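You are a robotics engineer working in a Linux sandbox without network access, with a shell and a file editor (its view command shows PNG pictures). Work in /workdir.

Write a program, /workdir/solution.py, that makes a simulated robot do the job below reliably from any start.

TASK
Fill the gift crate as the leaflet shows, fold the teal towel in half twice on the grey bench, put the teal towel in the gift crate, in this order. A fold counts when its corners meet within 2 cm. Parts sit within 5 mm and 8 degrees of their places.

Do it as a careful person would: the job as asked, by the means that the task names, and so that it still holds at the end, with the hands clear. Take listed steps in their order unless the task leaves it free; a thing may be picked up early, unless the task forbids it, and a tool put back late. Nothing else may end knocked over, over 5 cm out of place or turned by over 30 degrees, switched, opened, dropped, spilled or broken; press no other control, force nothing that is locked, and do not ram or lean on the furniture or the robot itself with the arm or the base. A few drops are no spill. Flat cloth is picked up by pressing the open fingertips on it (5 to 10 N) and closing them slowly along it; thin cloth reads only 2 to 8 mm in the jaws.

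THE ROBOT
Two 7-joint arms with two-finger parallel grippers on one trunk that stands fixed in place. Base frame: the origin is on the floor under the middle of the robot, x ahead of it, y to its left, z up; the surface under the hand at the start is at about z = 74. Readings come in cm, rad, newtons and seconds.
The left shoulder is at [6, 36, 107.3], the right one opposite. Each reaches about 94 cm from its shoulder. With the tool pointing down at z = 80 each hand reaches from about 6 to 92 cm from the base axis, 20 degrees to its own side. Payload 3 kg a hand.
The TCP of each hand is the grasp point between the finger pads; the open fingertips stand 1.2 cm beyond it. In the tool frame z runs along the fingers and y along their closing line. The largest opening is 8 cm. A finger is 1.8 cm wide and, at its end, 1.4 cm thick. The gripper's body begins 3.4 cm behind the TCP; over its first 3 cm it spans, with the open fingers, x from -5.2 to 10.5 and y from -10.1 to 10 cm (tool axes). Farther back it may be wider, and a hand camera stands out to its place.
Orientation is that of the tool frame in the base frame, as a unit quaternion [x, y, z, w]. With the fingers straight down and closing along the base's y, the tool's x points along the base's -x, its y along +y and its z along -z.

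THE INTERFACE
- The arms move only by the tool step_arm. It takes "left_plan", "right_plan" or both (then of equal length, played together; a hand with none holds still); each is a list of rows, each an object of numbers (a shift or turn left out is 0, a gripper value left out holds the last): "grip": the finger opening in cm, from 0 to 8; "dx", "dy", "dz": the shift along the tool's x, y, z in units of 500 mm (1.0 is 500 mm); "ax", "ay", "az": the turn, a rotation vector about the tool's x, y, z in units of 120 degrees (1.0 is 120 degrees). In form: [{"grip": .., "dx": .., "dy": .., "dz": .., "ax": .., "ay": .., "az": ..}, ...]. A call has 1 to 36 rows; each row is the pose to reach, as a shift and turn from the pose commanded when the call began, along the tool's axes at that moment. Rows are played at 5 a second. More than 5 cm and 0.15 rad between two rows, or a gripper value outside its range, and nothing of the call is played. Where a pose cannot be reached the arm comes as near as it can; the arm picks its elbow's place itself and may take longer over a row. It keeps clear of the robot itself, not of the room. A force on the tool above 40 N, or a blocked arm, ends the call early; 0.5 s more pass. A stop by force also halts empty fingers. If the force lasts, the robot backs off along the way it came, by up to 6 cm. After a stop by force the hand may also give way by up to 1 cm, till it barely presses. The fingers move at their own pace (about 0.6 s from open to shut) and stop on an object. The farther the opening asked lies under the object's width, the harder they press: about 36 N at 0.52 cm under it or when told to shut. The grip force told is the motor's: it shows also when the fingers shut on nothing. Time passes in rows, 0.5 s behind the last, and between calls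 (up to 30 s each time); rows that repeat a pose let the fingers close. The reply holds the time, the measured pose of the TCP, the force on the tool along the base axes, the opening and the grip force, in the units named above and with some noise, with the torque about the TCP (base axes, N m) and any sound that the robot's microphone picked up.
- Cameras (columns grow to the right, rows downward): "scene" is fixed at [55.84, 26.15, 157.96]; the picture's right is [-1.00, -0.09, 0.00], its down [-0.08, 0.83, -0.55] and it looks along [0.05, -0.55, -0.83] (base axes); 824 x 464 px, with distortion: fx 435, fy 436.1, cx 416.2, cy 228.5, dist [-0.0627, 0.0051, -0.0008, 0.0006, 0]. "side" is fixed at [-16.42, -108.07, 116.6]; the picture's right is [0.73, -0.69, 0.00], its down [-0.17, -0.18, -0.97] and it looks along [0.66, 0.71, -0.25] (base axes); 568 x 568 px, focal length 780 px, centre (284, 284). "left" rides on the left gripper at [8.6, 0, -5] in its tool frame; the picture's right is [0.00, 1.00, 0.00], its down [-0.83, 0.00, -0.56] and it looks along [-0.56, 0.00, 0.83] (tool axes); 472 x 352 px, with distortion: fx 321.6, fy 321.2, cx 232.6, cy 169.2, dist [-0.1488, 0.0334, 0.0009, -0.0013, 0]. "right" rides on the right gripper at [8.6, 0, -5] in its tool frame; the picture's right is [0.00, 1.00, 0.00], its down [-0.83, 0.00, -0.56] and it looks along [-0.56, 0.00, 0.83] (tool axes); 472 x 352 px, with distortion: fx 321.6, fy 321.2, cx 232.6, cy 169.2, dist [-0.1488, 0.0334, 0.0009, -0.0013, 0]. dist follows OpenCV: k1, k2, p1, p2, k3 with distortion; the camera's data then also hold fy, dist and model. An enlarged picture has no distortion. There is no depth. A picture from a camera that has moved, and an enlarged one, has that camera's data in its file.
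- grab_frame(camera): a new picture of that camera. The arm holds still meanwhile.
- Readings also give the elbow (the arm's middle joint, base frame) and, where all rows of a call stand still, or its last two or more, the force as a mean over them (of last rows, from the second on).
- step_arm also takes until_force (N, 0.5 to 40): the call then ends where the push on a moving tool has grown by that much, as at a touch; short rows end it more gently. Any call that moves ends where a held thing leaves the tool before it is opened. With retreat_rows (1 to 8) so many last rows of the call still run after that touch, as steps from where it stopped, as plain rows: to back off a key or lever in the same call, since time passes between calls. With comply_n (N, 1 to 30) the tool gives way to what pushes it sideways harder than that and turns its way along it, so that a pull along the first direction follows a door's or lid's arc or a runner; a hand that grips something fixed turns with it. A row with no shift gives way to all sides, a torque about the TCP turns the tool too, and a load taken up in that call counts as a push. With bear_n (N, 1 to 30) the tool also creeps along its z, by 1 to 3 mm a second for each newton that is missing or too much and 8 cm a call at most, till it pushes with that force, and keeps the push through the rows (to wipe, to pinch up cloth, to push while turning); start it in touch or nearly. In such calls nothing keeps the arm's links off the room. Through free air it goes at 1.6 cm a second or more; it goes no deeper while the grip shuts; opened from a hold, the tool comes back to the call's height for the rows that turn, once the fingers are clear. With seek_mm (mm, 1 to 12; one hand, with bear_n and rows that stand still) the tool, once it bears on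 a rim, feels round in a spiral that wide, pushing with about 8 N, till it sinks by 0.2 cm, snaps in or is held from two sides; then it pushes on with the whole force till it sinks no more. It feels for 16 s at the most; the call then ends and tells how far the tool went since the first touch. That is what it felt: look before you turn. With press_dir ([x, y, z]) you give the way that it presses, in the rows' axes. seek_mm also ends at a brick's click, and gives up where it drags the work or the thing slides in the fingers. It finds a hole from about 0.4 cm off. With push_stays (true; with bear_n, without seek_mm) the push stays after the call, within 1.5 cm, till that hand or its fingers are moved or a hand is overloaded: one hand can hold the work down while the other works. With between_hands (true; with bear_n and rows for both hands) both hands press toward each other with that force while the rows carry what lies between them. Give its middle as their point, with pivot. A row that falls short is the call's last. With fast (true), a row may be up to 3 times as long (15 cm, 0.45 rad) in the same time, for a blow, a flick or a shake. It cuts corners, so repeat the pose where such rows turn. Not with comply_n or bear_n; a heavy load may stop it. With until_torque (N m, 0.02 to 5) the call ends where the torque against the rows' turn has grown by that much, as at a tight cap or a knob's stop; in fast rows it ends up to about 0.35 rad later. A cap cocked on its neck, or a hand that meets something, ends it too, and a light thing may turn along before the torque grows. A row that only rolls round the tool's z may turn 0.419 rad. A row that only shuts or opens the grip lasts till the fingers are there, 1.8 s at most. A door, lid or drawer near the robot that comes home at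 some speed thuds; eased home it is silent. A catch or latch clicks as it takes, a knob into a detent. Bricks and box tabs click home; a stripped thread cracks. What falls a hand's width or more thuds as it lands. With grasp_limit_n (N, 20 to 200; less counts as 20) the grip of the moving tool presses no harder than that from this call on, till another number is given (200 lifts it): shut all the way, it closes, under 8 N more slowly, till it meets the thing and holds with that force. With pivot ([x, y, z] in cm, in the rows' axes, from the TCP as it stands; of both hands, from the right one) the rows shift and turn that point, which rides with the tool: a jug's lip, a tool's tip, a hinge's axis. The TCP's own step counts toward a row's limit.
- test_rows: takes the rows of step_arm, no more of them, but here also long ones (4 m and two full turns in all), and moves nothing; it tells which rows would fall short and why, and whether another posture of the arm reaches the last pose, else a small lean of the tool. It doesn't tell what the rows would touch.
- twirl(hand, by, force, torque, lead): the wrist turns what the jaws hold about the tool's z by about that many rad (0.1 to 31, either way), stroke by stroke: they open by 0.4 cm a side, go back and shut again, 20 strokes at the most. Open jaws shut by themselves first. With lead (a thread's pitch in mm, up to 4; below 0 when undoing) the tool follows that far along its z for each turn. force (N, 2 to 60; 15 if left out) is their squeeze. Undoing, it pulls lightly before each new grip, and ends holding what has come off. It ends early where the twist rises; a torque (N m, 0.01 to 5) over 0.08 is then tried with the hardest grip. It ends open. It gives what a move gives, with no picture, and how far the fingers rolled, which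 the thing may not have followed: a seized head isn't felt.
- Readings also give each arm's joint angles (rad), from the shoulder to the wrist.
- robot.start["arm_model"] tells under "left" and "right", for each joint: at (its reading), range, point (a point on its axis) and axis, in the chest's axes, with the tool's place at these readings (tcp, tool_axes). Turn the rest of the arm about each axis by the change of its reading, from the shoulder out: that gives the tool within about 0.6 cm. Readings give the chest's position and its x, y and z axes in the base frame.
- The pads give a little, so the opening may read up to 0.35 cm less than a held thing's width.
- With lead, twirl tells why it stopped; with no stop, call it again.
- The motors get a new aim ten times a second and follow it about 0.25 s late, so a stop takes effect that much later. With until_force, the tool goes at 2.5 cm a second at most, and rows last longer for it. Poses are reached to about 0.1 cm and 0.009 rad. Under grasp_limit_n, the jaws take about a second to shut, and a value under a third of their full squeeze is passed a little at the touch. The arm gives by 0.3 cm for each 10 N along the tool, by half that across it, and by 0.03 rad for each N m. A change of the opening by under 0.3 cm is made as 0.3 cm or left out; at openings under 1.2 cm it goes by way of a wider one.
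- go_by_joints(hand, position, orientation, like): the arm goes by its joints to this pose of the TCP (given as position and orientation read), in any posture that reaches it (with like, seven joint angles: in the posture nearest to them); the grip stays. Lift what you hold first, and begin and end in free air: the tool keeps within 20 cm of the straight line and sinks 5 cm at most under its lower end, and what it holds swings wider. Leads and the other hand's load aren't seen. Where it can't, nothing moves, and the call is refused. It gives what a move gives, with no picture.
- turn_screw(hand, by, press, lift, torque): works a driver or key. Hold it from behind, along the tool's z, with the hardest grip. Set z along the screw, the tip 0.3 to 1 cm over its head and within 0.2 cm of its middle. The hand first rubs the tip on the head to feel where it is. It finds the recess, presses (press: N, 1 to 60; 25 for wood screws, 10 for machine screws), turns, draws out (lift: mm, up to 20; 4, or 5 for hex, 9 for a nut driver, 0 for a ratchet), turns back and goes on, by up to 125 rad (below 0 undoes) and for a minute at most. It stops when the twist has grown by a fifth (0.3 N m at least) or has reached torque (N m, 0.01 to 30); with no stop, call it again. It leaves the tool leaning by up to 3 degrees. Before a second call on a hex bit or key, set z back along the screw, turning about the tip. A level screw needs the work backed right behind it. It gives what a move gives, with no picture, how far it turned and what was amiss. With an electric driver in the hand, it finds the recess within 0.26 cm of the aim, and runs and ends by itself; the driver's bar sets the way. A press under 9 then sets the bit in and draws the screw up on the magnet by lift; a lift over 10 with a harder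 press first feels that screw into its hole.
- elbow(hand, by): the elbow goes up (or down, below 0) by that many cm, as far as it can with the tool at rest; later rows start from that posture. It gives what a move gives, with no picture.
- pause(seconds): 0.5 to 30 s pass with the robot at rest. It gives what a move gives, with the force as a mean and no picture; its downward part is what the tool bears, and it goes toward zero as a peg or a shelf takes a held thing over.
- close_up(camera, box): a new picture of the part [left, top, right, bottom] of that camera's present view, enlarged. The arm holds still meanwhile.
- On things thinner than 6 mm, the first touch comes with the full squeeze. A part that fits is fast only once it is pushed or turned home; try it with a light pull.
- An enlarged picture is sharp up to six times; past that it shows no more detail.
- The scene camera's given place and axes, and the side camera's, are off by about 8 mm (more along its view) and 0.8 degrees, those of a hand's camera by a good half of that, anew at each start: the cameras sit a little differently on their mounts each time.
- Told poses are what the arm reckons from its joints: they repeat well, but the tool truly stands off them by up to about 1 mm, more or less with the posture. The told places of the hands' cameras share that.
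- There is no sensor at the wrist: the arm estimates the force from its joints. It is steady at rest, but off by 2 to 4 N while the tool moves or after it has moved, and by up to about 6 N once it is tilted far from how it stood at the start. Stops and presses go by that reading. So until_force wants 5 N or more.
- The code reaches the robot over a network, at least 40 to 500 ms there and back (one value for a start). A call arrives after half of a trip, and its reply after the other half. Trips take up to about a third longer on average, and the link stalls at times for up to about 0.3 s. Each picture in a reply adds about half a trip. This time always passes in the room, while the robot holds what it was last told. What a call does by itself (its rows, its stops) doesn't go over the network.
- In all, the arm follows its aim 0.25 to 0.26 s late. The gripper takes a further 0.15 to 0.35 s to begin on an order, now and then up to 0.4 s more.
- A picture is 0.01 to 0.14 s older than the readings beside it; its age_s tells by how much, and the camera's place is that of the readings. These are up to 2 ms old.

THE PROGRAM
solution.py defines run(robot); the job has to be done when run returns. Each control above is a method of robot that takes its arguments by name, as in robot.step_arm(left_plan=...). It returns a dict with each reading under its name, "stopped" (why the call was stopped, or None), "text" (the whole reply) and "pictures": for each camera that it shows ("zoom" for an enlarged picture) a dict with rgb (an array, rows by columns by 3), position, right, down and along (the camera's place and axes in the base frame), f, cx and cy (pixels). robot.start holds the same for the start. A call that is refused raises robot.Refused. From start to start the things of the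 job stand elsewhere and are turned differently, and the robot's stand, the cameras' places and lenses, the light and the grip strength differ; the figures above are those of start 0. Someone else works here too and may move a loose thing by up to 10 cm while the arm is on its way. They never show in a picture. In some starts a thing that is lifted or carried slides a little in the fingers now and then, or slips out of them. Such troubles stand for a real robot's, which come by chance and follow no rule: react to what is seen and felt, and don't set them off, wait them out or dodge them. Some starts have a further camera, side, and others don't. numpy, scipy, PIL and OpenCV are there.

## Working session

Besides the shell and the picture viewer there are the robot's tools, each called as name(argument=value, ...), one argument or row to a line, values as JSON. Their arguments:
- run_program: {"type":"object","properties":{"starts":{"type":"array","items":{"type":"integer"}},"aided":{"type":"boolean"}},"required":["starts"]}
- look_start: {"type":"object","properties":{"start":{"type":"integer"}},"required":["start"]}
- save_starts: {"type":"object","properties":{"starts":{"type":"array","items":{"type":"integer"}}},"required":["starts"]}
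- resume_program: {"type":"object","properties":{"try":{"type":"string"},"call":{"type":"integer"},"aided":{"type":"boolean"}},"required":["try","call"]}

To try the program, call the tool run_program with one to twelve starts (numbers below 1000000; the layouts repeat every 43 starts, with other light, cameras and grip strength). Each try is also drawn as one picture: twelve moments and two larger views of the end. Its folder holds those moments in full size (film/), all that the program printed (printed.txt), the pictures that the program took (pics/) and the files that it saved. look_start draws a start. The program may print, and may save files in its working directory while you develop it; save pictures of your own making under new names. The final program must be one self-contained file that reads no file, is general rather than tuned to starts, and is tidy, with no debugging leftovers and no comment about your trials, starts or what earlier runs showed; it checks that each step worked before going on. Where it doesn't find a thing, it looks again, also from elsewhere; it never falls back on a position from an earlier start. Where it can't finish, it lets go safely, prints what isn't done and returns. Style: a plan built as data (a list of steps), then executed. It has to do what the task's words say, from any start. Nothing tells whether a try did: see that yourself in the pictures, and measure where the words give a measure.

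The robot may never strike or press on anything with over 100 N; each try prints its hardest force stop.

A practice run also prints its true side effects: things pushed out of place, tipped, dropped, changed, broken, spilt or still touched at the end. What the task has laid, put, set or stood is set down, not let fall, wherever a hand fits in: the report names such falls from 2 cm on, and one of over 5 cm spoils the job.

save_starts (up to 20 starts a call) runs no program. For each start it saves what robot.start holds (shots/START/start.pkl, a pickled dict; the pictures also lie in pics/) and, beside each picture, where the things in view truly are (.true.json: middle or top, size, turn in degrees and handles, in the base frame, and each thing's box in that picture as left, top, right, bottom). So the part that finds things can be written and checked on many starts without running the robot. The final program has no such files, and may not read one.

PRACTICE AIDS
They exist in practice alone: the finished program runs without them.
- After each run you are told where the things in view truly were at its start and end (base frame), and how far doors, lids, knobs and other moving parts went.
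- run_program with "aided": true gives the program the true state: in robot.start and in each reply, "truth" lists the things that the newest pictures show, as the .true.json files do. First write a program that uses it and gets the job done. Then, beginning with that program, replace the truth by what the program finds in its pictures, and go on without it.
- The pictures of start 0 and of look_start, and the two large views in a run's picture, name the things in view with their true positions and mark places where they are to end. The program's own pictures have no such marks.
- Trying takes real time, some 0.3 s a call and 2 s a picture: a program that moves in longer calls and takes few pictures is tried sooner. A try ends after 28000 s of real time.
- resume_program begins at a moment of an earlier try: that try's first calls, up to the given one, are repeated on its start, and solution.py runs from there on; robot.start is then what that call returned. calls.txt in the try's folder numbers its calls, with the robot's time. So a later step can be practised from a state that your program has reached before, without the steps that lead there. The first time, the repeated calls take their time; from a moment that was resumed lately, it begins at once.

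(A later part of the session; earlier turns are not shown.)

run_program(
  starts=[255,256,257,258,259,260,261,262,263,264,265,266],
)

```text
start 255: the program ran to its end; ended at 1112 s after 635 calls; force stops 0; side effects: none; picture: runs/081_start255/film.png
truly, at the start (base frame, cm): gift crate middle [64.4, -13.9, 76.5], turned -90.0 degrees; small shampoo bottle middle [67.9, -37.7, 78.8], turned -90.0 degrees; small body wash bottle middle [73.6, -34.5, 78.8], turned -90.0 degrees; small lotion bottle middle [67.9, -31.3, 78.8], turned -90.0 degrees; hand cream jar middle [51.2, -31.8, 76.6], turned -90.0 degrees; guest soap carton middle [62.2, -34.5, 77.5], turned -90.0 degrees; lip balm middle [47.0, -42.4, 77.3], turned 120.0 degrees; scent roller middle [57.0, -30.3, 78.4], turned -90.0 degrees; nail brush carton middle [57.0, -37.0, 77.0], turned -90.0 degrees; gift card middle [78.9, -34.5, 78.9], turned -90.0 degrees; teal towel middle [62.0, 17.0, 76.4], its own corners [[55.0, 8.1, 74.4], [60.2, 20.7, 74.3], [55.2, 18.0, 74.3], [71.2, 8.2, 74.3]], 22% lying open; grey bench top [83.5, -28.5, 74.0], turned -90.0 degrees; gift crate top [57.9, -14.0, 74.6], turned -90.0 degrees; toiletries holder middle [64.0, -34.5, 75.7], turned -90.0 degrees
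truly, at the end (base frame, cm): gift crate middle [64.3, -14.0, 76.5], turned -90.0 degrees; small shampoo bottle middle [76.8, -5.8, 79.4], turned -3.0 degrees; small body wash bottle middle [76.8, -10.8, 79.4], turned -149.0 degrees; small lotion bottle middle [76.8, -15.5, 79.4], turned -80.0 degrees; hand cream jar middle [76.9, -21.3, 77.2], turned -87.0 degrees; guest soap carton middle [70.7, -7.0, 78.1], turned -90.0 degrees; lip balm middle [70.8, -12.2, 78.3], turned 150.0 degrees; scent roller middle [70.9, -15.8, 79.0], turned -33.0 degrees; nail brush carton middle [70.8, -21.0, 77.6], turned -90.0 degrees; gift card middle [80.9, -13.9, 81.3], turned -90.0 degrees; teal towel middle [57.1, -13.1, 75.9], its own corners [[49.9, -6.5, 75.5], [49.6, -6.9, 75.0], [50.0, -6.5, 76.8], [49.9, -6.0, 76.0]], 25% lying open; grey bench top [83.5, -28.5, 74.0], turned -90.0 degrees; gift crate top [57.8, -14.0, 74.6], turned -90.0 degrees
All steps were carried out.

start 256: the program ran to its end; ended at 2427 s after 1324 calls; force stops 0; side effects: none; picture: runs/081_start256/film.png
truly, at the start (base frame, cm): gift crate middle [53.8, -20.5, 76.5], turned -90.0 degrees; small shampoo bottle middle [57.9, -42.7, 78.8], turned -90.0 degrees; small body wash bottle middle [63.6, -39.5, 78.8], turned -90.0 degrees; small lotion bottle middle [57.9, -36.3, 78.8], turned -90.0 degrees; hand cream jar middle [41.2, -36.8, 76.6], turned -90.0 degrees; guest soap carton middle [52.2, -39.5, 77.5], turned -90.0 degrees; lip balm middle [41.2, -43.5, 77.7], turned -90.0 degrees; scent roller middle [47.0, -35.3, 78.4], turned -90.0 degrees; nail brush carton middle [47.0, -42.0, 77.0], turned -90.0 degrees; gift card middle [68.9, -39.5, 78.9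], turned -90.0 degrees; teal towel middle [57.5, 10.3, 76.1], its own corners [[52.5, 5.3, 75.7], [54.3, 13.2, 74.2], [50.1, 10.2, 74.3], [70.4, 3.8, 74.4]], 23% lying open; gift crate top [47.3, -20.5, 74.6], turned -90.0 degrees; toiletries holder middle [54.1, -39.5, 75.7], turned -90.0 degrees
truly, at the end (base frame, cm): gift crate middle [53.7, -20.5, 76.5], turned -91.0 degrees; small shampoo bottle middle [66.4, -12.5, 79.4], turned 10.0 degrees; small body wash bottle middle [66.2, -17.4, 79.4], turned -153.0 degrees; small lotion bottle middle [66.3, -22.4, 79.4], turned -81.0 degrees; hand cream jar middle [66.3, -28.0, 77.2], turned -49.0 degrees; guest soap carton middle [60.2, -13.6, 78.1], turned 89.0 degrees; lip balm middle [60.2, -19.0, 78.3], turned -66.0 degrees; scent roller middle [60.2, -22.6, 79.0], turned -33.0 degrees; nail brush carton middle [60.2, -27.7, 77.6], turned 90.0 degrees; gift card middle [70.3, -20.6, 81.3], turned -91.0 degrees; teal towel middle [47.6, -20.1, 75.9], its own corners [[54.9, -14.1, 74.9], [54.9, -14.1, 75.4], [55.2, -13.0, 75.9], [56.3, -14.4, 76.4]], 27% lying open; grey bench top [73.5, -33.5, 74.0], turned -90.0 degrees; gift crate top [47.2, -20.5, 74.6], turned -91.0 degrees; toiletries holder middle [54.1, -39.5, 75.7], turned -90.0 degrees
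All steps were carried out.

start 257: the program ran to its end; ended at 753 s after 411 calls; force stops 0; side effects: none; picture: runs/081_start257/film.png
truly, at the start (base frame, cm): gift crate middle [48.4, -18.5, 76.5], turned -94.0 degrees; small shampoo bottle middle [52.9, -42.7, 78.8], turned -90.0 degrees; small body wash bottle middle [58.6, -39.5, 78.8], turned -90.0 degrees; small lotion bottle middle [52.9, -36.3, 78.8], turned -90.0 degrees; hand cream jar middle [36.2, -36.8, 76.6], turned -90.0 degrees; guest soap carton middle [47.2, -39.5, 77.5], turned -90.0 degrees; lip balm middle [36.2, -43.5, 77.7], turned -90.0 degrees; scent roller middle [42.0, -35.3, 78.4], turned -90.0 degrees; nail brush carton middle [46.4, -48.5, 76.6], turned -90.0 degrees; gift card middle [63.9, -39.5, 78.9], turned -90.0 degrees; teal towel middle [44.4, 12.4, 76.3], its own corners [[37.7, 9.5, 76.5], [42.9, 16.8, 74.3], [37.3, 14.5, 74.3], [54.5, 3.1, 74.3]], 24% lying open; grey bench top [68.5, -33.5, 74.0], turned -90.0 degrees; gift crate top [41.9, -18.1, 74.6], turned -94.0 degrees; toiletries holder middle [49.1, -39.5, 75.7], turned -90.0 degrees; gift set leaflet middle [80.0, -24.0, 87.3], turned -87.0 degrees
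truly, at the end (base frame, cm): gift crate middle [48.4, -18.6, 76.5], turned -94.0 degrees; small shampoo bottle middle [61.4, -11.4, 79.4], turned 1.0 degrees; small body wash bottle middle [61.1, -16.3, 79.4], turned -147.0 degrees; small lotion bottle middle [60.7, -21.2, 79.4], turned -28.0 degrees; hand cream jar middle [60.3, -26.8, 77.2], turned -104.0 degrees; guest soap carton middle [55.3, -12.1, 78.1], turned 86.0 degrees; lip balm middle [54.9, -17.4, 78.3], turned -80.0 degrees; scent roller middle [54.7, -20.9, 79.0], turned -30.0 degrees; nail brush carton middle [54.4, -26.1, 77.6], turned 86.0 degrees; gift card middle [64.9, -19.8, 81.3], turned -95.0 degrees; teal towel middle [42.4, -17.5, 76.0], its own corners [[49.7, -11.3, 75.5], [50.1, -12.3, 74.9], [50.8, -11.8, 76.6], [50.8, -11.3, 75.5]], 27% lying open; grey bench top [68.5, -33.5, 74.0], turned -90.0 degrees; gift crate top [41.9, -18.1, 74.6], turned -94.0 degrees; toiletries holder middle [49.1, -39.5, 75.7], turned -90.0 degrees
All steps were carried out.

start 258: the program ran to its end; ended at 766 s after 427 calls; force stops 0; side effects: none; picture: runs/081_start258/film.png
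truly, at the start (base frame, cm): gift crate middle [63.9, -24.0, 76.5], turned -94.0 degrees; small shampoo bottle middle [67.9, -47.7, 78.8], turned -90.0 degrees; small body wash bottle middle [73.6, -44.5, 78.8], turned -90.0 degrees; small lotion bottle middle [67.9, -41.3, 78.8], turned -90.0 degrees; hand cream jar middle [51.2, -41.8, 76.6], turned -90.0 degrees; guest soap carton middle [62.2, -44.5, 77.5], turned -90.0 degrees; lip balm middle [56.9, -46.6, 77.7], turned -167.0 degrees; scent roller middle [57.0, -40.3, 78.4], turned -90.0 degrees; nail brush carton middle [58.1, -53.3, 76.6], turned 151.0 degrees; gift card middle [78.9, -44.5, 78.9], turned -90.0 degrees; teal towel middle [64.5, 0.4, 76.1], its own corners [[57.9, -1.8, 77.0], [63.5, 4.5, 74.2], [56.6, 4.3, 74.3], [73.5, -10.3, 74.3]], 25% lying open; grey bench top [83.5, -38.5, 74.0], turned -90.0 degrees; gift crate top [57.4, -23.5, 74.6], turned -94.0 degrees; toiletries holder middle [64.1, -44.5, 75.7], turned -90.0 degrees
truly, at the end (base frame, cm): gift crate middle [63.9, -24.0, 76.5], turned -94.0 degrees; small shampoo bottle middle [76.9, -16.7, 79.4], turned -133.0 degrees; small body wash bottle middle [76.7, -21.7, 79.4], turned -146.0 degrees; small lotion bottle middle [76.3, -26.5, 79.4], turned -37.0 degrees; hand cream jar middle [75.8, -32.3, 77.2], turned -75.0 degrees; guest soap carton middle [70.9, -17.5, 78.1], turned 86.0 degrees; lip balm middle [70.5, -22.7, 78.3], turned 160.0 degrees; scent roller middle [70.2, -26.2, 79.0], turned -34.0 degrees; nail brush carton middle [69.8, -31.6, 77.6], turned -94.0 degrees; gift card middle [80.3, -25.1, 81.3], turned -94.0 degrees; teal towel middle [58.6, -22.6, 75.9], its own corners [[66.8, -17.5, 75.5],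 [66.4, -16.9, 74.9], [67.5, -18.7, 76.8], [67.4, -17.3, 76.4]], 26% lying open; grey bench top [83.5, -38.5, 74.0], turned -90.0 degrees; gift crate top [57.4, -23.5, 74.6], turned -94.0 degrees; toiletries holder middle [64.0, -44.5, 75.7], turned -90.0 degrees
All steps were carried out.

start 259: the program ran to its end; ended at 826 s after 367 calls; force stops 0; side effects: none; picture: runs/081_start259/film.png
truly, at the start (base frame, cm): gift crate middle [62.8, -23.6, 76.5], turned -91.0 degrees; small shampoo bottle middle [67.9, -50.3, 78.8], turned -92.0 degrees; small body wash bottle middle [73.7, -47.4, 78.8], turned -92.0 degrees; small lotion bottle middle [68.1, -43.9, 78.8], turned -92.0 degrees; hand cream jar middle [51.4, -43.8, 76.6], turned -92.0 degrees; guest soap carton middle [62.3, -46.9, 77.5], turned -92.0 degrees; lip balm middle [46.3, -38.5, 77.3], turned -130.0 degrees; scent roller middle [57.3, -42.5, 78.4], turned -92.0 degrees; nail brush carton middle [57.0, -49.2, 77.0], turned -92.0 degrees; gift card middle [79.0, -47.6, 78.9], turned -92.0 degrees; teal towel middle [62.0, 3.0, 76.3], its own corners [[55.3, 0.0, 76.5], [60.5, 7.3, 74.3], [55.0, 5.0, 74.3], [72.1, -6.2, 74.3]], 24% lying open; grey bench top [83.5, -38.5, 74.0], turned -90.0 degrees; gift crate top [56.3, -23.5, 74.6], turned -91.0 degrees; toiletries holder middle [64.2, -47.0, 75.7], turned -92.0 degrees
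truly, at the end (base frame, cm): gift crate middle [62.8, -23.6, 76.5], turned -91.0 degrees; small shampoo bottle middle [75.5, -15.7, 79.4], turned 12.0 degrees; small body wash bottle middle [75.3, -20.6, 79.4], turned -150.0 degrees; small lotion bottle middle [75.3, -25.4, 79.4], turned -21.0 degrees; hand cream jar middle [75.2, -31.2, 77.2], turned -76.0 degrees; guest soap carton middle [69.5, -16.8, 78.1], turned 89.0 degrees; lip balm middle [69.3, -22.0, 78.3], turned -158.0 degrees; scent roller middle [69.2, -25.5, 79.0], turned -31.0 degrees; nail brush carton middle [69.3, -30.8, 77.6], turned -91.0 degrees; gift card middle [79.5, -23.8, 81.3], turned -91.0 degrees; teal towel middle [56.7, -22.7, 75.9], its own corners [[63.8, -16.1, 75.5], [64.3, -16.2, 74.9], [64.3, -16.4, 77.0], [64.5, -16.2, 76.1]], 25% lying open; grey bench top [83.5, -38.5, 74.0], turned -90.0 degrees; gift crate top [56.3, -23.5, 74.6], turned -91.0 degrees; toiletries holder middle [64.2, -47.0, 75.7], turned -92.0 degrees
All steps were carried out.

start 260: the program ran to its end; ended at 1721 s after 982 calls; force stops 0; side effects: none; picture: runs/081_start260/film.png
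truly, at the start (base frame, cm): gift crate middle [58.1, -19.9, 76.5], turned -91.0 degrees; small shampoo bottle middle [62.9, -42.7, 78.8], turned -90.0 degrees; small body wash bottle middle [68.6, -39.5, 78.8], turned -90.0 degrees; small lotion bottle middle [62.9, -36.3, 78.8], turned -90.0 degrees; hand cream jar middle [46.2, -36.8, 76.6], turned -90.0 degrees; guest soap carton middle [57.2, -39.5, 77.5], turned -90.0 degrees; lip balm middle [41.8, -46.5, 77.3], turned 54.0 degrees; scent roller middle [52.0, -35.3, 78.4], turned -90.0 degrees; nail brush carton middle [52.0, -42.0, 77.0], turned -90.0 degrees; gift card middle [73.9, -39.5, 78.9], turned -90.0 degrees; teal towel middle [61.8, 7.8, 76.2], its own corners [[57.5, 2.0, 75.7], [58.7, 10.1, 74.2], [54.0, 7.7, 74.3], [75.6, 3.9, 74.4]], 24% lying open; grey bench top [78.5, -33.5, 74.0], turned -90.0 degrees; gift crate top [51.6, -19.7, 74.6], turned -91.0 degrees; toiletries holder middle [59.1, -39.5, 75.7], turned -90.0 degrees
truly, at the end (base frame, cm): gift crate middle [58.1, -19.8, 76.5], turned -91.0 degrees; small shampoo bottle middle [70.8, -12.1, 79.4], turned 3.0 degrees; small body wash bottle middle [70.6, -16.9, 79.4], turned -145.0 degrees; small lotion bottle middle [70.6, -21.8, 79.4], turned -21.0 degrees; hand cream jar middle [70.4, -27.5, 77.2], turned -74.0 degrees; guest soap carton middle [64.7, -13.1, 78.1], turned 89.0 degrees; lip balm middle [64.6, -18.4, 78.3], turned 86.0 degrees; scent roller middle [64.5, -21.8, 79.0], turned -28.0 degrees; nail brush carton middle [64.3, -27.0, 77.6], turned -92.0 degrees; gift card middle [74.6, -20.3, 81.3], turned -91.0 degrees; teal towel middle [52.1, -19.8, 76.0], its own corners [[59.3, -13.8, 75.4], [59.8,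 -12.9, 77.0], [60.0, -13.5, 77.2], [59.4, -14.2, 74.9]], 26% lying open; grey bench top [78.5, -33.5, 74.0], turned -90.0 degrees; gift crate top [51.6, -19.7, 74.6], turned -91.0 degrees; toiletries holder middle [59.1, -39.5, 75.7], turned -90.0 degrees
All steps were carried out.

start 261: the program ran to its end; ended at 1218 s after 594 calls; force stops 0; side effects: none; picture: runs/081_start261/film.png
truly, at the start (base frame, cm): gift crate middle [60.0, -24.7, 76.5], turned -87.0 degrees; small shampoo bottle middle [62.9, -47.7, 78.8], turned -90.0 degrees; small body wash bottle middle [68.6, -44.5, 78.8], turned -90.0 degrees; small lotion bottle middle [62.9, -41.3, 78.8], turned -90.0 degrees; hand cream jar middle [46.2, -41.8, 76.6], turned -90.0 degrees; guest soap carton middle [57.2, -44.5, 77.5], turned -90.0 degrees; lip balm middle [51.3, -53.0, 77.3], turned 103.0 degrees; scent roller middle [52.0, -40.3, 78.4], turned -90.0 degrees; nail brush carton middle [52.0, -47.0, 77.0], turned -90.0 degrees; gift card middle [73.9, -44.5, 78.9], turned -90.0 degrees; teal towel middle [53.1, 9.6, 76.1], its own corners [[46.1, 5.9, 75.2], [50.8, 12.8, 74.2], [46.1, 13.9, 74.3], [65.5, 2.1, 74.3]], 24% lying open; grey bench top [78.5, -38.5, 74.0], turned -90.0 degrees; gift crate top [53.5, -25.0, 74.6], turned -87.0 degrees; toiletries holder middle [59.0, -44.5, 75.7], turned -90.0 degrees
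truly, at the end (base frame, cm): gift crate middle [60.0, -24.7, 76.5], turned -88.0 degrees; small shampoo bottle middle [72.3, -16.1, 79.4], turned 10.0 degrees; small body wash bottle middle [72.5, -21.0, 79.4], turned -138.0 degrees; small lotion bottle middle [72.6, -25.9, 79.4], turned -29.0 degrees; hand cream jar middle [72.8, -31.5, 77.2], turned -45.0 degrees; guest soap carton middle [66.2, -17.5, 78.1], turned 94.0 degrees; lip balm middle [66.5, -22.7, 78.3], turned 144.0 degrees; scent roller middle [66.5, -26.4, 79.0], turned -21.0 degrees; nail brush carton middle [66.8, -31.5, 77.6], turned -88.0 degrees; gift card middle [76.8, -24.0, 81.3], turned -88.0 degrees; teal towel middle [53.8, -24.0, 75.9], its own corners [[60.9, -17.5, 74.9], [60.7, -17.0, 75.4], [60.9, -16.6, 76.5], [61.4, -17.7, 76.5]], 27% lying open; grey bench top [78.5, -38.5, 74.0], turned -90.0 degrees; gift crate top [53.5, -25.0, 74.6], turned -88.0 degrees; toiletries holder middle [59.1, -44.5, 75.7], turned -90.0 degrees
All steps were carried out.

start 262: the program ran to its end; ended at 1177 s after 633 calls; force stops 0; side effects: none; picture: runs/081_start262/film.png
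truly, at the start (base frame, cm): gift crate middle [65.6, -15.5, 76.5], turned -89.0 degrees; small shampoo bottle middle [67.9, -37.7, 78.8], turned -90.0 degrees; small body wash bottle middle [73.6, -34.5, 78.8], turned -90.0 degrees; small lotion bottle middle [67.9, -31.3, 78.8], turned -90.0 degrees; hand cream jar middle [51.2, -31.8, 76.6], turned -90.0 degrees; guest soap carton middle [62.2, -34.5, 77.5], turned -90.0 degrees; lip balm middle [61.7, -43.1, 77.3], turned 137.0 degrees; scent roller middle [57.0, -30.3, 78.4], turned -90.0 degrees; nail brush carton middle [57.0, -37.0, 77.0], turned -90.0 degrees; gift card middle [78.9, -34.5, 78.9], turned -90.0 degrees; teal towel middle [62.9, 13.9, 76.4], its own corners [[55.1, 8.0, 74.6], [60.6, 17.4, 74.3], [56.6, 14.3, 74.3], [72.8, 8.2, 74.3]], 21% lying open; grey bench top [83.5, -28.5, 74.0], turned -90.0 degrees; gift crate top [59.1, -15.6, 74.6], turned -89.0 degrees; toiletries holder middle [64.1, -34.5, 75.7], turned -90.0 degrees
truly, at the end (base frame, cm): gift crate middle [65.6, -15.5, 76.5], turned -89.0 degrees; small shampoo bottle middle [78.0, -7.2, 79.4], turned 0.0 degrees; small body wash bottle middle [78.0, -12.2, 79.4], turned -151.0 degrees; small lotion bottle middle [78.1, -16.9, 79.4], turned -24.0 degrees; hand cream jar middle [78.2, -22.7, 77.2], turned -126.0 degrees; guest soap carton middle [71.9, -8.5, 78.1], turned -89.0 degrees; lip balm middle [72.1, -13.7, 78.3], turned 162.0 degrees; scent roller middle [72.2, -17.3, 79.0], turned -70.0 degrees; nail brush carton middle [72.2, -22.5, 77.6], turned -89.0 degrees; gift card middle [82.4, -15.3, 81.3], turned -89.0 degrees; teal towel middle [58.3, -14.5, 75.8], its own corners [[50.9, -7.9, 75.5], [50.6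, -8.4, 75.0], [51.0, -8.8, 76.8], [50.4, -7.7, 76.1]], 26% lying open; grey bench top [83.5, -28.5, 74.0], turned -90.0 degrees; gift crate top [59.1, -15.6, 74.6], turned -89.0 degrees
All steps were carried out.

start 263: the program ran to its end; ended at 1388 s after 732 calls; force stops 1, the hardest at 40 N; side effects: none; picture: runs/081_start263/film.png
truly, at the start (base frame, cm): gift crate middle [70.1, -20.6, 76.5], turned -91.0 degrees; small shampoo bottle middle [72.8, -43.4, 78.8], turned -91.0 degrees; small body wash bottle middle [78.5, -40.3, 78.8], turned -91.0 degrees; small lotion bottle middle [72.9, -37.0, 78.8], turned -91.0 degrees; hand cream jar middle [56.2, -37.3, 76.6], turned -91.0 degrees; guest soap carton middle [67.1, -40.1, 77.5], turned -91.0 degrees; lip balm middle [56.1, -44.0, 77.7], turned -91.0 degrees; scent roller middle [62.0, -35.9, 78.4], turned -91.0 degrees; nail brush carton middle [61.9, -42.6, 77.0], turned -91.0 degrees; gift card middle [83.8, -40.4, 78.9], turned -91.0 degrees; teal towel middle [67.3, 7.5, 76.1], its own corners [[61.4, 3.3, 76.0], [64.8, 10.5, 74.2], [59.9, 9.2, 74.5], [79.4, -0.2, 74.4]], 23% lying open; gift crate top [63.6, -20.5, 74.6], turned -91.0 degrees; toiletries holder middle [69.0, -40.2, 75.7], turned -91.0 degrees
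truly, at the end (base frame, cm): gift crate middle [70.1, -20.6, 76.5], turned -91.0 degrees; small shampoo bottle middle [82.7, -12.7, 79.4], turned -138.0 degrees; small body wash bottle middle [82.7, -17.7, 79.4], turned -145.0 degrees; small lotion bottle middle [82.6, -22.5, 79.4], turned -81.0 degrees; hand cream jar middle [82.6, -28.1, 77.2], turned -46.0 degrees; guest soap carton middle [76.8, -13.8, 78.1], turned 89.0 degrees; lip balm middle [76.6, -19.0, 78.3], turned -67.0 degrees; scent roller middle [76.6, -22.6, 79.0], turned -32.0 degrees; nail brush carton middle [76.5, -27.7, 77.6], turned -91.0 degrees; gift card middle [86.7, -20.9, 81.3], turned -91.0 degrees; teal towel middle [63.7, -19.3, 75.8], its own corners [[70.6, -12.5, 74.9], [70.1, -12.7, 77.3], [70.6, -11.8, 76.1], [70.8, -12.0, 75.5]], 26% lying open; gift crate top [63.6, -20.5, 74.6], turned -91.0 degrees
All steps were carried out.

start 264: the program ran to its end; ended at 1688 s after 976 calls; force stops 0; side effects: none; picture: runs/081_start264/film.png
truly, at the start (base frame, cm): gift crate middle [58.6, -20.3, 76.5], turned -93.0 degrees; small shampoo bottle middle [62.9, -42.7, 78.8], turned -90.0 degrees; small body wash bottle middle [68.6, -39.5, 78.8], turned -90.0 degrees; small lotion bottle middle [62.9, -36.3, 78.8], turned -90.0 degrees; hand cream jar middle [46.2, -36.8, 76.6], turned -90.0 degrees; guest soap carton middle [57.2, -39.5, 77.5], turned -90.0 degrees; lip balm middle [41.9, -45.3, 77.3], turned -24.0 degrees; scent roller middle [52.0, -35.3, 78.4], turned -90.0 degrees; nail brush carton middle [52.0, -42.0, 77.0], turned -90.0 degrees; gift card middle [73.9, -39.5, 78.9], turned -90.0 degrees; teal towel middle [67.3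, 15.0, 76.4], its own corners [[58.6, 7.6, 74.5], [66.4, 18.8, 74.2], [60.6, 17.1, 74.3], [75.1, 4.8, 74.3]], 23% lying open; grey bench top [78.5, -33.5, 74.0], turned -90.0 degrees; gift crate top [52.1, -20.0, 74.6], turned -93.0 degrees; toiletries holder middle [59.0, -39.5, 75.7], turned -90.0 degrees; gift set leaflet middle [91.8, -33.8, 87.3], turned -95.0 degrees
truly, at the end (base frame, cm): gift crate middle [58.6, -20.3, 76.5], turned -93.0 degrees; small shampoo bottle middle [71.5, -12.8, 79.4], turned 1.0 degrees; small body wash bottle middle [71.3, -17.8, 79.4], turned -144.0 degrees; small lotion bottle middle [71.0, -22.6, 79.4], turned -32.0 degrees; hand cream jar middle [70.7, -28.3, 77.2], turned -84.0 degrees; guest soap carton middle [65.3, -13.7, 78.1], turned 87.0 degrees; lip balm middle [65.1, -19.0, 78.3], turned -3.0 degrees; scent roller middle [64.9, -22.5, 79.0], turned -34.0 degrees; nail brush carton middle [64.7, -27.6, 77.6], turned -93.0 degrees; gift card middle [75.1, -21.0, 81.3], turned -93.0 degrees; teal towel middle [52.3, -19.4, 76.0], its own corners [[59.7, -12.7, 75.5], [59.7, -13.4, 74.9], [59.8, -12.9, 77.1], [59.9, -12.3, 76.2]], 25% lying open; grey bench top [78.5, -33.5, 74.0], turned -90.0 degrees; gift crate top [52.1, -20.0, 74.6], turned -93.0 degrees; toiletries holder middle [59.1, -39.5, 75.7], turned -90.0 degrees
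All steps were carried out.

start 265: the program ran to its end; ended at 1210 s after 670 calls; force stops 0; side effects: none; picture: runs/081_start265/film.png
truly, at the start (base frame, cm): gift crate middle [70.0, -25.0, 76.5], turned -92.0 degrees; small shampoo bottle middle [72.9, -47.7, 78.8], turned -90.0 degrees; small body wash bottle middle [78.6, -44.5, 78.8], turned -90.0 degrees; small lotion bottle middle [72.9, -41.3, 78.8], turned -90.0 degrees; hand cream jar middle [56.2, -41.8, 76.6], turned -90.0 degrees; guest soap carton middle [67.2, -44.5, 77.5], turned -90.0 degrees; lip balm middle [52.2, -49.6, 77.3], turned -171.0 degrees; scent roller middle [62.0, -40.3, 78.4], turned -90.0 degrees; nail brush carton middle [62.0, -47.0, 77.0], turned -90.0 degrees; gift card middle [83.9, -44.5, 78.9], turned -90.0 degrees; teal towel middle [70.4, 2.7, 76.3], its own corners [[63.2, 0.7, 77.1], [69.1, 7.5, 74.2], [63.1, 5.3, 74.3], [78.6, -8.0, 74.3]], 23% lying open; grey bench top [88.5, -38.5, 74.0], turned -90.0 degrees; gift crate top [63.5, -24.8, 74.6], turned -92.0 degrees; toiletries holder middle [69.1, -44.5, 75.7], turned -90.0 degrees
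truly, at the end (base frame, cm): gift crate middle [70.1, -25.0, 76.5], turned -92.0 degrees; small shampoo bottle middle [82.9, -17.3, 79.4], turned 4.0 degrees; small body wash bottle middle [82.7, -22.3, 79.4], turned -148.0 degrees; small lotion bottle middle [82.6, -27.1, 79.4], turned -34.0 degrees; hand cream jar middle [82.3, -32.8, 77.2], turned -77.0 degrees; guest soap carton middle [76.9, -18.3, 78.1], turned 88.0 degrees; lip balm middle [76.7, -23.5, 78.3], turned -138.0 degrees; scent roller middle [76.5, -27.1, 79.0], turned -35.0 degrees; nail brush carton middle [76.3, -32.3, 77.6], turned -92.0 degrees; gift card middle [86.7, -25.5, 81.3], turned -93.0 degrees; teal towel middle [64.3, -24.2, 75.9], its own corners [[72.5, -18.3, 76.6], [71.9, -18.7, 74.9], [71.6, -17.8, 75.5], [72.5, -17.6, 75.9]], 26% lying open; grey bench top [88.5, -38.5, 74.0], turned -90.0 degrees; gift crate top [63.6, -24.7, 74.6], turned -92.0 degrees
All steps were carried out.

start 266: the program ran to its end; ended at 933 s after 497 calls; force stops 0; side effects: none; picture: runs/081_start266/film.png
truly, at the start (base frame, cm): gift crate middle [73.6, -18.8, 76.5], turned -92.0 degrees; small shampoo bottle middle [77.9, -42.7, 78.8], turned -90.0 degrees; small body wash bottle middle [83.6, -39.5, 78.8], turned -90.0 degrees; small lotion bottle middle [77.9, -36.3, 78.8], turned -90.0 degrees; hand cream jar middle [61.2, -36.8, 76.6], turned -90.0 degrees; guest soap carton middle [72.2, -39.5, 77.5], turned -90.0 degrees; lip balm middle [59.3, -48.2, 77.3], turned 131.0 degrees; scent roller middle [67.0, -35.3, 78.4], turned -90.0 degrees; nail brush carton middle [67.0, -42.0, 77.0], turned -90.0 degrees; gift card middle [88.9, -39.5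, 78.9], turned -90.0 degrees; teal towel middle [72.9, 10.3, 76.2], its own corners [[68.0, 4.9, 76.0], [70.1, 13.2, 74.2], [64.9, 10.4, 74.3], [85.8, 5.0, 74.3]], 23% lying open; grey bench top [93.5, -33.5, 74.0], turned -90.0 degrees; gift crate top [67.1, -18.6, 74.6], turned -92.0 degrees
truly, at the end (base frame, cm): gift crate middle [73.5, -18.8, 76.5], turned -92.0 degrees; small shampoo bottle middle [86.2, -11.1, 79.4], turned -118.0 degrees; small body wash bottle middle [86.1, -16.0, 79.4], turned -40.0 degrees; small lotion bottle middle [85.9, -21.0, 79.4], turned -21.0 degrees; hand cream jar middle [85.8, -26.7, 77.2], turned -71.0 degrees; guest soap carton middle [80.2, -12.2, 78.1], turned 88.0 degrees; lip balm middle [80.1, -17.3, 78.3], turned 161.0 degrees; scent roller middle [79.9, -21.0, 79.0], turned -35.0 degrees; nail brush carton middle [79.8, -26.2, 77.6], turned -92.0 degrees; gift card middle [90.1, -19.4, 81.3], turned -92.0 degrees; teal towel middle [66.6, -17.4, 75.9], its own corners [[58.7, -10.7, 76.1], [58.7, -11.7, 77.2], [59.4, -11.4, 74.9], [58.9, -10.9, 75.5]], 26% lying open; grey bench top [93.5, -33.5, 74.0], turned -90.0 degrees; gift crate top [67.0, -18.6, 74.6], turned -92.0 degrees
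All steps were carried out.
```

```bash
cd /workdir; cat ev77.py; cat runs/081_start255/printed.txt | head -5; ls runs/081_start255; head -c 600 runs/081_start255/calls.txt
```

```text
import numpy as np
from solution import PARTS
N=['shampoo bottle','body wash bottle','lotion bottle','hand cream jar','soap carton','lip balm','scent roller','nail brush carton','gift card']
D={243:((70.1,-24.4,-86),[(82.1,-15.4),(82.3,-20.2),(82.6,-25.2),(83.2,-30.8),(76.0,-17.0),(76.4,-22.2),(76.7,-25.8),(77.1,-30.9),(86.6,-23.1)],[[70.5,-16.9,76.8],[70.0,-17.6,74.9],[70.2,-16.8,75.4],[71.0,-16.7,75.9]]),
244:((44.3,5.3,-89),[(56.7,13.6),(56.7,8.6),(56.7,3.7),(56.9,-1.9),(50.7,12.3),(50.7,7.1),(50.7,3.4),(50.8,-1.6),(60.8,5.5)],[[30.1,12.4,75.4],[29.7,13.0,75.8],[30.1,11.9,76.8],[30.4,11.9,74.9]]),
245:((68.5,-19.8,-92),[(81.3,-12.2),(81.2,-17.0),(80.9,-21.9),(80.8,-27.6),(75.3,-13.1),(75.1,-18.3),(74.9,-21.8),(74.7,-27.1),(85.1,-20.4)],[[70.0,-12.2,74.9],[69.5,-12.2,75.4],[70.0,-11.9,76.0],[70.9,-13.1,76.3]]),
246:((60.6,-14.7,-92),[(73.4,-7.0),(73.3,-12.0),(73.0,-16.9),(72.9,-22.5),(67.4,-8.0),(67.2,-13.2),(67.0,-16.9),(66.8,-22.1),(77.2,-15.3)],[[62.5,-6.9,75.4],[61.9,-7.4,74.9],[61.7,-7.7,77.2],[62.4,-7.0,76.0]]),
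247:((54.7,-4.2,-95),[(67.9,2.9),(67.4,-2.0),(67.0,-6.8),(66.5,-12.5),(61.8,2.3),(61.3,-3.0),(61.0,-6.6),(60.7,-11.8),(71.2,-5.5)],[[56.9,3.6,76.2],[56.4,3.0,77.0],[57.2,3.2,74.9],[57.1,3.3,75.5]]),
249:((64.5,-24.5,-90),[(77.0,-16.4),(77.0,-21.2),(76.9,-26.2),(77.1,-31.8),(71.0,-17.6),(70.9,-22.8),(70.9,-26.4),(71.0,-31.5),(81.0,-24.5)],[[65.1,-17.0,75.4],[65.5,-17.9,74.9],[65.4,-17.1,77.2],[65.6,-16.6,76.2]]),
250:((55.8,-24.5,-85),[(67.6,-15.4),(68.1,-20.2),(68.4,-25.1),(69.0,-30.8),(61.8,-17.0),(62.1,-22.2),(62.4,-25.8),(62.9,-31.1),(72.4,-23.1)],[[56.8,-16.7,75.5],[56.4,-16.7,74.9],[57.2,-17.5,76.6],[57.0,-16.4,76.2]]),
251:((60.7,-24.1,-86),[(72.5,-15.1),(73.0,-20.0),(73.3,-24.8),(73.8,-30.6),(66.7,-16.7),(67.0,-21.9),(67.2,-25.6),(67.7,-30.7),(77.2,-22.9)],[[61.8,-16.1,76.4],[61.3,-16.3,75.5],[61.3,-16.4,74.9],[61.4,-16.8,76.9]]),
252:((52.9,4.1,-90),[(65.5,12.2),(65.5,7.3),(65.4,2.4),(65.5,-3.3),(59.4,11.0),(59.4,5.8),(59.4,2.1),(59.4,-3.0),(69.5,4.1)],[[53.3,11.6,75.4],[53.9,12.1,76.4],[54.3,10.8,77.1],[53.4,11.2,74.9]]),
253:((67.9,-19.2,-92),[(80.7,-11.6),(80.4,-16.4),(80.3,-21.2),(80.1,-27.0),(74.6,-12.5),(74.5,-17.7),(74.2,-21.3),(74.2,-26.5),(84.4,-19.7)],[[69.5,-11.5,76.2],[69.3,-11.6,75.6],[69.3,-12.3,75.0],[69.0,-11.9,77.0]]),
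254:((59.3,-14.5,-90),[(71.8,-6.4),(71.9,-11.2),(71.9,-16.2),(71.8,-21.8),(65.8,-7.5),(65.8,-12.8),(65.8,-16.3),(65.8,-21.6),(76.1,-14.5)],[[60.1,-6.7,75.5],[60.5,-6.9,74.9],[60.7,-7.4,76.7],[60.5,-6.5,76.0]])}
for s,((x,y,a),P,C) in D.items():
    a=np.radians(a+90); R=np.array([[np.cos(a),-np.sin(a)],[np.sin(a),np.cos(a)]])
    e=max(np.linalg.norm((np.array(p)-(x,y))@R-PARTS[n].seat[:2]) for n,p in zip(N,P)); C=np.array(C); d=C[:,None]-C
    print(s,'worst part %.2f'%e,'corners flat %.2f'%np.linalg.norm(d[...,:2],axis=2).max(),'with height %.2f'%np.linalg.norm(d,axis=2).max())
All steps were carried out.
calls.txt
film
film.png
pics
printed.txt
solution.py
1 1.4 s step_arm
2 1.5 s grab_frame
3 3.0 s step_arm
4 3.0 s grab_frame
5 5.0 s step_arm
6 7.1 s step_arm
7 7.2 s grab_frame
8 9.9 s step_arm
9 9.9 s grab_frame
10 12.6 s step_arm
11 12.7 s grab_frame
12 14.1 s go_by_joints
13 16.1 s step_arm
14 16.2 s grab_frame
15 18.9 s step_arm
16 18.9 s grab_frame
17 20.7 s step_arm
18 20.8 s grab_frame
19 23.4 s step_arm
20 23.5 s grab_frame
21 32.5 s step_arm
22 32.6 s grab_frame
23 32.8 s test_rows
24 32.9 s test_rows
25 33.8 s step_arm
26 36.4 s step_arm
27 38.1 s step_arm
28 39.3 s step_arm
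29 42.5 s step_arm
30 42.5 s grab_frame
31 44.3 s step_arm
3
```

```bash
cd /workdir && python - <<'E'
s=open('ev77.py').read()
a=s.index('D={'); b=s.index('for s,(')
D='''D={255:((64.3,-14.0,-90),[(76.8,-5.8),(76.8,-10.8),(76.8,-15.5),(76.9,-21.3),(70.7,-7.0),(70.8,-12.2),(70.9,-15.8),(70.8,-21.0),(80.9,-13.9)],[[49.9,-6.5,75.5],[49.6,-6.9,75.0],[50.0,-6.5,76.8],[49.9,-6.0,76.0]]),
256:((53.7,-20.5,-91),[(66.4,-12.5),(66.2,-17.4),(66.3,-22.4),(66.3,-28.0),(60.2,-13.6),(60.2,-19.0),(60.2,-22.6),(60.2,-27.7),(70.3,-20.6)],[[54.9,-14.1,74.9],[54.9,-14.1,75.4],[55.2,-13.0,75.9],[56.3,-14.4,76.4]]),
257:((48.4,-18.6,-94),[(61.4,-11.4),(61.1,-16.3),(60.7,-21.2),(60.3,-26.8),(55.3,-12.1),(54.9,-17.4),(54.7,-20.9),(54.4,-26.1),(64.9,-19.8)],[[49.7,-11.3,75.5],[50.1,-12.3,74.9],[50.8,-11.8,76.6],[50.8,-11.3,75.5]]),
258:((63.9,-24.0,-94),[(76.9,-16.7),(76.7,-21.7),(76.3,-26.5),(75.8,-32.3),(70.9,-17.5),(70.5,-22.7),(70.2,-26.2),(69.8,-31.6),(80.3,-25.1)],[[66.8,-17.5,75.5],[66.4,-16.9,74.9],[67.5,-18.7,76.8],[67.4,-17.3,76.4]]),
259:((62.8,-23.6,-91),[(75.5,-15.7),(75.3,-20.6),(75.3,-25.4),(75.2,-31.2),(69.5,-16.8),(69.3,-22.0),(69.2,-25.5),(69.3,-30.8),(79.5,-23.8)],[[63.8,-16.1,75.5],[64.3,-16.2,74.9],[64.3,-16.4,77.0],[64.5,-16.2,76.1]]),
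260:((58.1,-19.8,-91),[(70.8,-12.1),(70.6,-16.9),(70.6,-21.8),(70.4,-27.5),(64.7,-13.1),(64.6,-18.4),(64.5,-21.8),(64.3,-27.0),(74.6,-20.3)],[[59.3,-13.8,75.4],[59.8,-12.9,77.0],[60.0,-13.5,77.2],[59.4,-14.2,74.9]]),
261:((60.0,-24.7,-88),[(72.3,-16.1),(72.5,-21.0),(72.6,-25.9),(72.8,-31.5),(66.2,-17.5),(66.5,-22.7),(66.5,-26.4),(66.8,-31.5),(76.8,-24.0)],[[60.9,-17.5,74.9],[60.7,-17.0,75.4],[60.9,-16.6,76.5],[61.4,-17.7,76.5]]),
262:((65.6,-15.5,-89),[(78.0,-7.2),(78.0,-12.2),(78.1,-16.9),(78.2,-22.7),(71.9,-8.5),(72.1,-13.7),(72.2,-17.3),(72.2,-22.5),(82.4,-15.3)],[[50.9,-7.9,75.5],[50.6,-8.4,75.0],[51.0,-8.8,76.8],[50.4,-7.7,76.1]]),
263:((70.1,-20.6,-91),[(82.7,-12.7),(82.7,-17.7),(82.6,-22.5),(82.6,-28.1),(76.8,-13.8),(76.6,-19.0),(76.6,-22.6),(76.5,-27.7),(86.7,-20.9)],[[70.6,-12.5,74.9],[70.1,-12.7,77.3],[70.6,-11.8,76.1],[70.8,-12.0,75.5]]),
264:((58.6,-20.3,-93),[(71.5,-12.8),(71.3,-17.8),(71.0,-22.6),(70.7,-28.3),(65.3,-13.7),(65.1,-19.0),(64.9,-22.5),(64.7,-27.6),(75.1,-21.0)],[[59.7,-12.7,75.5],[59.7,-13.4,74.9],[59.8,-12.9,77.1],[59.9,-12.3,76.2]]),
265:((70.1,-25.0,-92),[(82.9,-17.3),(82.7,-22.3),(82.6,-27.1),(82.3,-32.8),(76.9,-18.3),(76.7,-23.5),(76.5,-27.1),(76.3,-32.3),(86.7,-25.5)],[[72.5,-18.3,76.6],[71.9,-18.7,74.9],[71.6,-17.8,75.5],[72.5,-17.6,75.9]]),
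266:((73.5,-18.8,-92),[(86.2,-11.1),(86.1,-16.0),(85.9,-21.0),(85.8,-26.7),(80.2,-12.2),(80.1,-17.3),(79.9,-21.0),(79.8,-26.2),(90.1,-19.4)],[[58.7,-10.7,76.1],[58.7,-11.7,77.2],[59.4,-11.4,74.9],[58.9,-10.9,75.5]])}
'''
open('ev81.py','w').write(s[:a]+D+s[b:])
E
python ev81.py; grep -n -A45 "^def corner_spread\|^def check_corners" src/i_fold.py | head -120
```

```text
255 worst part 0.20 corners flat 0.95 with height 1.89
256 worst part 0.28 corners flat 1.78 with height 2.07
257 worst part 0.09 corners flat 1.22 with height 1.91
258 worst part 0.17 corners flat 2.11 with height 2.84
259 worst part 0.16 corners flat 0.71 with height 2.11
260 worst part 0.23 corners flat 1.36 with height 2.50
261 worst part 0.24 corners flat 1.21 with height 1.84
262 worst part 0.22 corners flat 1.25 with height 1.89
263 worst part 0.19 corners flat 1.03 with height 2.46
264 worst part 0.19 corners flat 1.12 with height 2.26
265 worst part 0.11 corners flat 1.25 with height 1.85
266 worst part 0.17 corners flat 1.00 with height 2.42
145:def check_corners(world, floor=0.0):
146-    """Measures from close by how well the four loose corners meet."""
147-    corners, relief = see_sheet(world, 4, floor).corners, Relief(world, None, 12)
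148-    sides = [max((outward(corners, k) for k in range(4)), key=side.dot) for side in world.open_sides.values()]
149-    way = bearing(-sides[0] - sides[1])
150-    corner = standing(max(corners, key=(sides[0] + sides[1]).dot), BENCH_Z + floor, way + 135)
151-    looks = [(way, (88, 78)), (way, (63, 70, 55))] + [(way + aside, (27, 35, 45)) for aside in (-35, 35) if not floor]
152-    views = [enlarged_view(world, relief, apply(corner, (-1.6, -1.6, 1.2)), *look) for look in looks]
153-    if any(views[:2]):
154-        spread = corner_spread(corner, views[0], views[1] or views[0], *views[2:])
155-        if spread > MOST_SPREAD[floor]:
156-            raise Inexact(f"the towel's corners lie {spread:.1f} cm apart")
157-
158-
159-def to_bay(world, corners):
160-    """The number of the folded towel's spine, the bearing at which it enters the bay, and the motion to there."""
161-    k = min(range(4), key=lambda k: outward(corners, k) @ world.open_sides[2])
162-    way = yaw_of(world.crate.pose) + (90 if world.crate.pose[:2, 0] @ world.front[:2, 0] < 0 else -90)
163-    bay = apply(world.crate.pose, (*BAY.mean(0), 0))[:2] - 0.4 * heading(way)
164-    return k, way, Motion(corners.mean(0), wrap(way - bearing(outward(corners, k))), bay)
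165-
166-
167-def line_up_towel(world):
168-    """Pushes the folded towel to the crate's side, spine foremost, since a long pull would fan its layers out."""
169-    world.park(other(world.packer))
170-    world.relocate_crate(world.packer)
171-    for _ in range(4):
172-        outline = see_sheet(world, 4)
173-        _, way, (centre, turn, bay) = to_bay(world, outline.corners)
174-        goal = bay - RUN_IN * heading(way)
175-        if length(goal - centre) < 1.5 and abs(turn) < 8:
176-            return
177-        options = [option for share, cost in ((1.0, 0), (0.5, 4))
178-                   for option in shove_options(world, outline, Motion(centre, share * turn, goal), cost)]
179-        pushing = choose(world, Relief(world, None, 12), options, 4)
180-        if pushing is None:
181-            return
182-        turning = about("z", shove(world, pushing))[:2, :2]
183-        world.open_sides = {fold: turning @ side for fold, side in world.open_sides.items()}
184-
185-
186-def stow_options(world, corners):
187-    """The ways to draw the folded towel into its bay by its spine."""
188-    k, way, motion = to_bay(world, corners)
189-    out = outward(corners, k)
190-    aside = OFF_CENTRE * np.sign(world.open_sides[1] @ normal_of(out)) * normal_of(out)
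```

View /workdir/runs/081_start258/film.png

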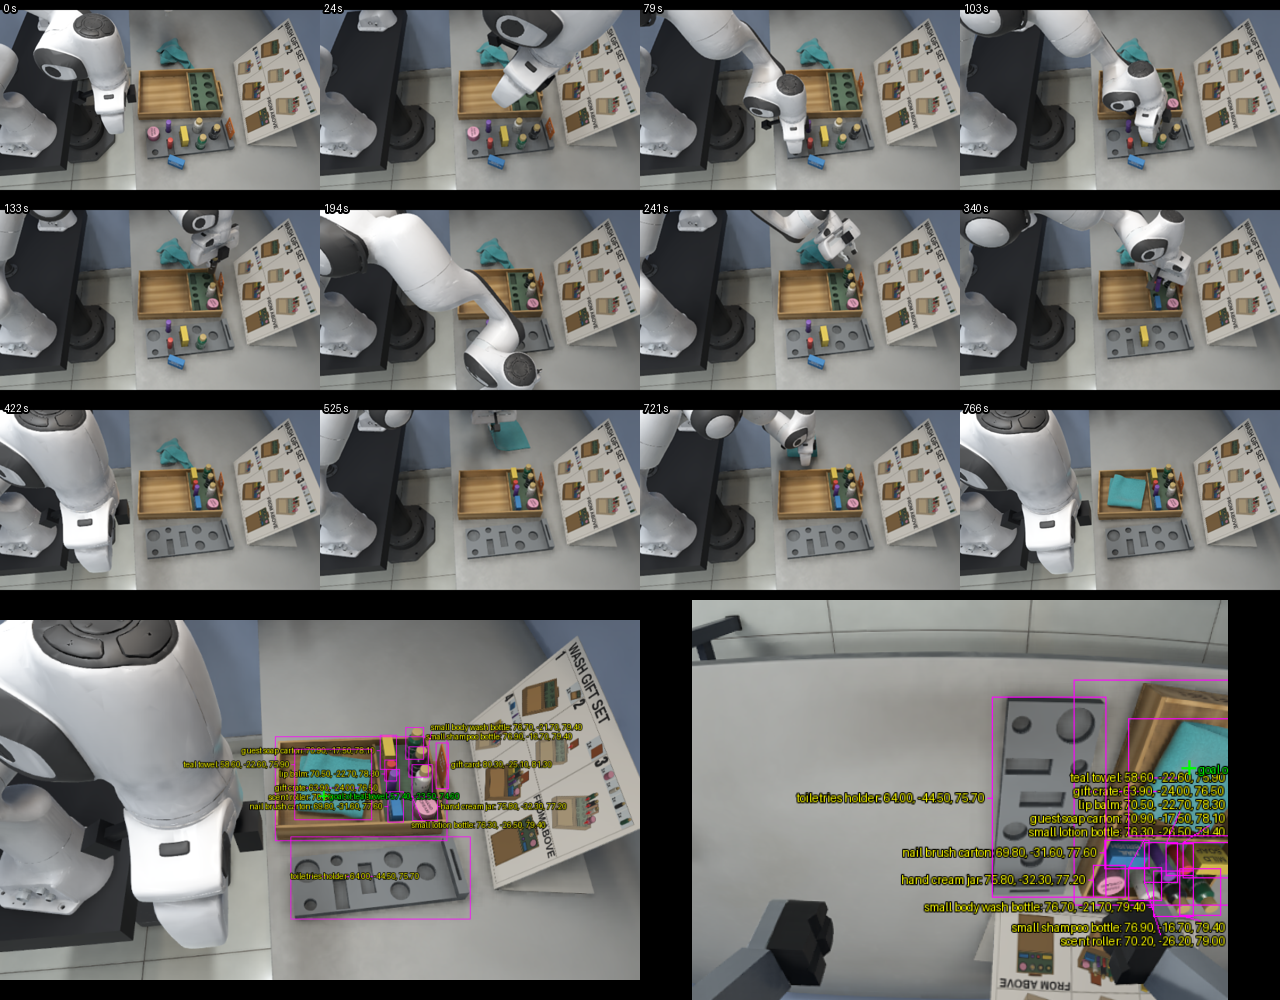

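```bash
cd /workdir && cmp solution.py runs/081_start255/solution.py && cmp solution.py bak/clean_081.py && echo same; rm -f trace.txt log.pkl q.pkl; awk '{$1="";$2="";print}' runs/081_start2*/calls.txt | sort | uniq -c | sort -rn | head -12; ls runs/081_start258/pics | wc -l; ls runs/081_start258/pics | sed -n 1,110p | grep png | tr '\n' ' '; echo; sed -n 70,135p runs/081_start258/calls.txt | awk '{printf "%s:%s:%s ",$1,$2,substr($4,1,2)}'
```

```text
same
   6103   s step_arm
   1228   s grab_frame
    458   s test_rows
    272   s go_by_joints
    118   s close_up
     57   s elbow
192
000_left.png 000_right.png 000_scene.png 000_side.png 002_left.png 004_right.png 008_right.png 011_right.png 013_right.png 017_right.png 019_right.png 022_right.png 024_right.png 027_right.png 036_right.png 043_right.png 046_right.png 055_right.png 062_right.png 065_right.png 074_right.png 081_right.png 083_right.png 093_right.png 099_right.png 102_right.png 114_right.png 117_right.png 119_right.png 122_right.png 131_right.png 136_right.png 142_right.png 151_right.png 157_right.png 163_right.png 175_right.png 178_right.png 180_right.png 182_right.png 191_right.png 196_right.png 199_right.png 207_right.png 213_right.png 215_right.png 224_right.png 229_right.png 232_right.png 240_right.png 246_right.png 250_right.png 252_right.png 254_right.png 259_left.png 
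70:124.2:st 71:126.9:st 72:128.2:st 73:129.5:st 74:133.4:st 75:133.6:gr 76:136.2:st 77:141.7:st 78:143.3:st 79:145.1:st 80:145.2:gr 81:150.6:st 82:150.8:gr 83:151.2:te 84:151.3:te 85:152.2:st 86:154.9:st 87:157.1:st 88:158.4:st 89:160.7:st 90:162.2:st 91:163.8:st 92:166.7:st 93:166.9:gr 94:171.1:st 95:171.3:gr 96:173.9:st 97:174.1:gr 98:181.5:st 99:181.7:gr 100:182.1:te 101:182.3:te 102:183.2:st 103:185.9:st 104:187.7:st 105:188.9:st 106:193.7:st 107:193.8:gr 108:196.0:st 109:198.1:st 110:199.4:st 111:201.1:st 112:201.3:gr 113:205.0:st 114:206.3:st 115:208.0:go 116:210.2:st 117:210.3:gr 118:210.7:te 119:210.9:te 120:211.9:st 121:214.6:st 122:216.2:st 123:217.5:st 124:225.5:st 125:225.7:gr 126:228.5:st 127:232.4:st 128:233.7:st 129:235.3:st 130:235.5:gr 131:240.9:el 132:243.3:st 133:244.4:go 134:247.7:st 135:247.8:gr 
```

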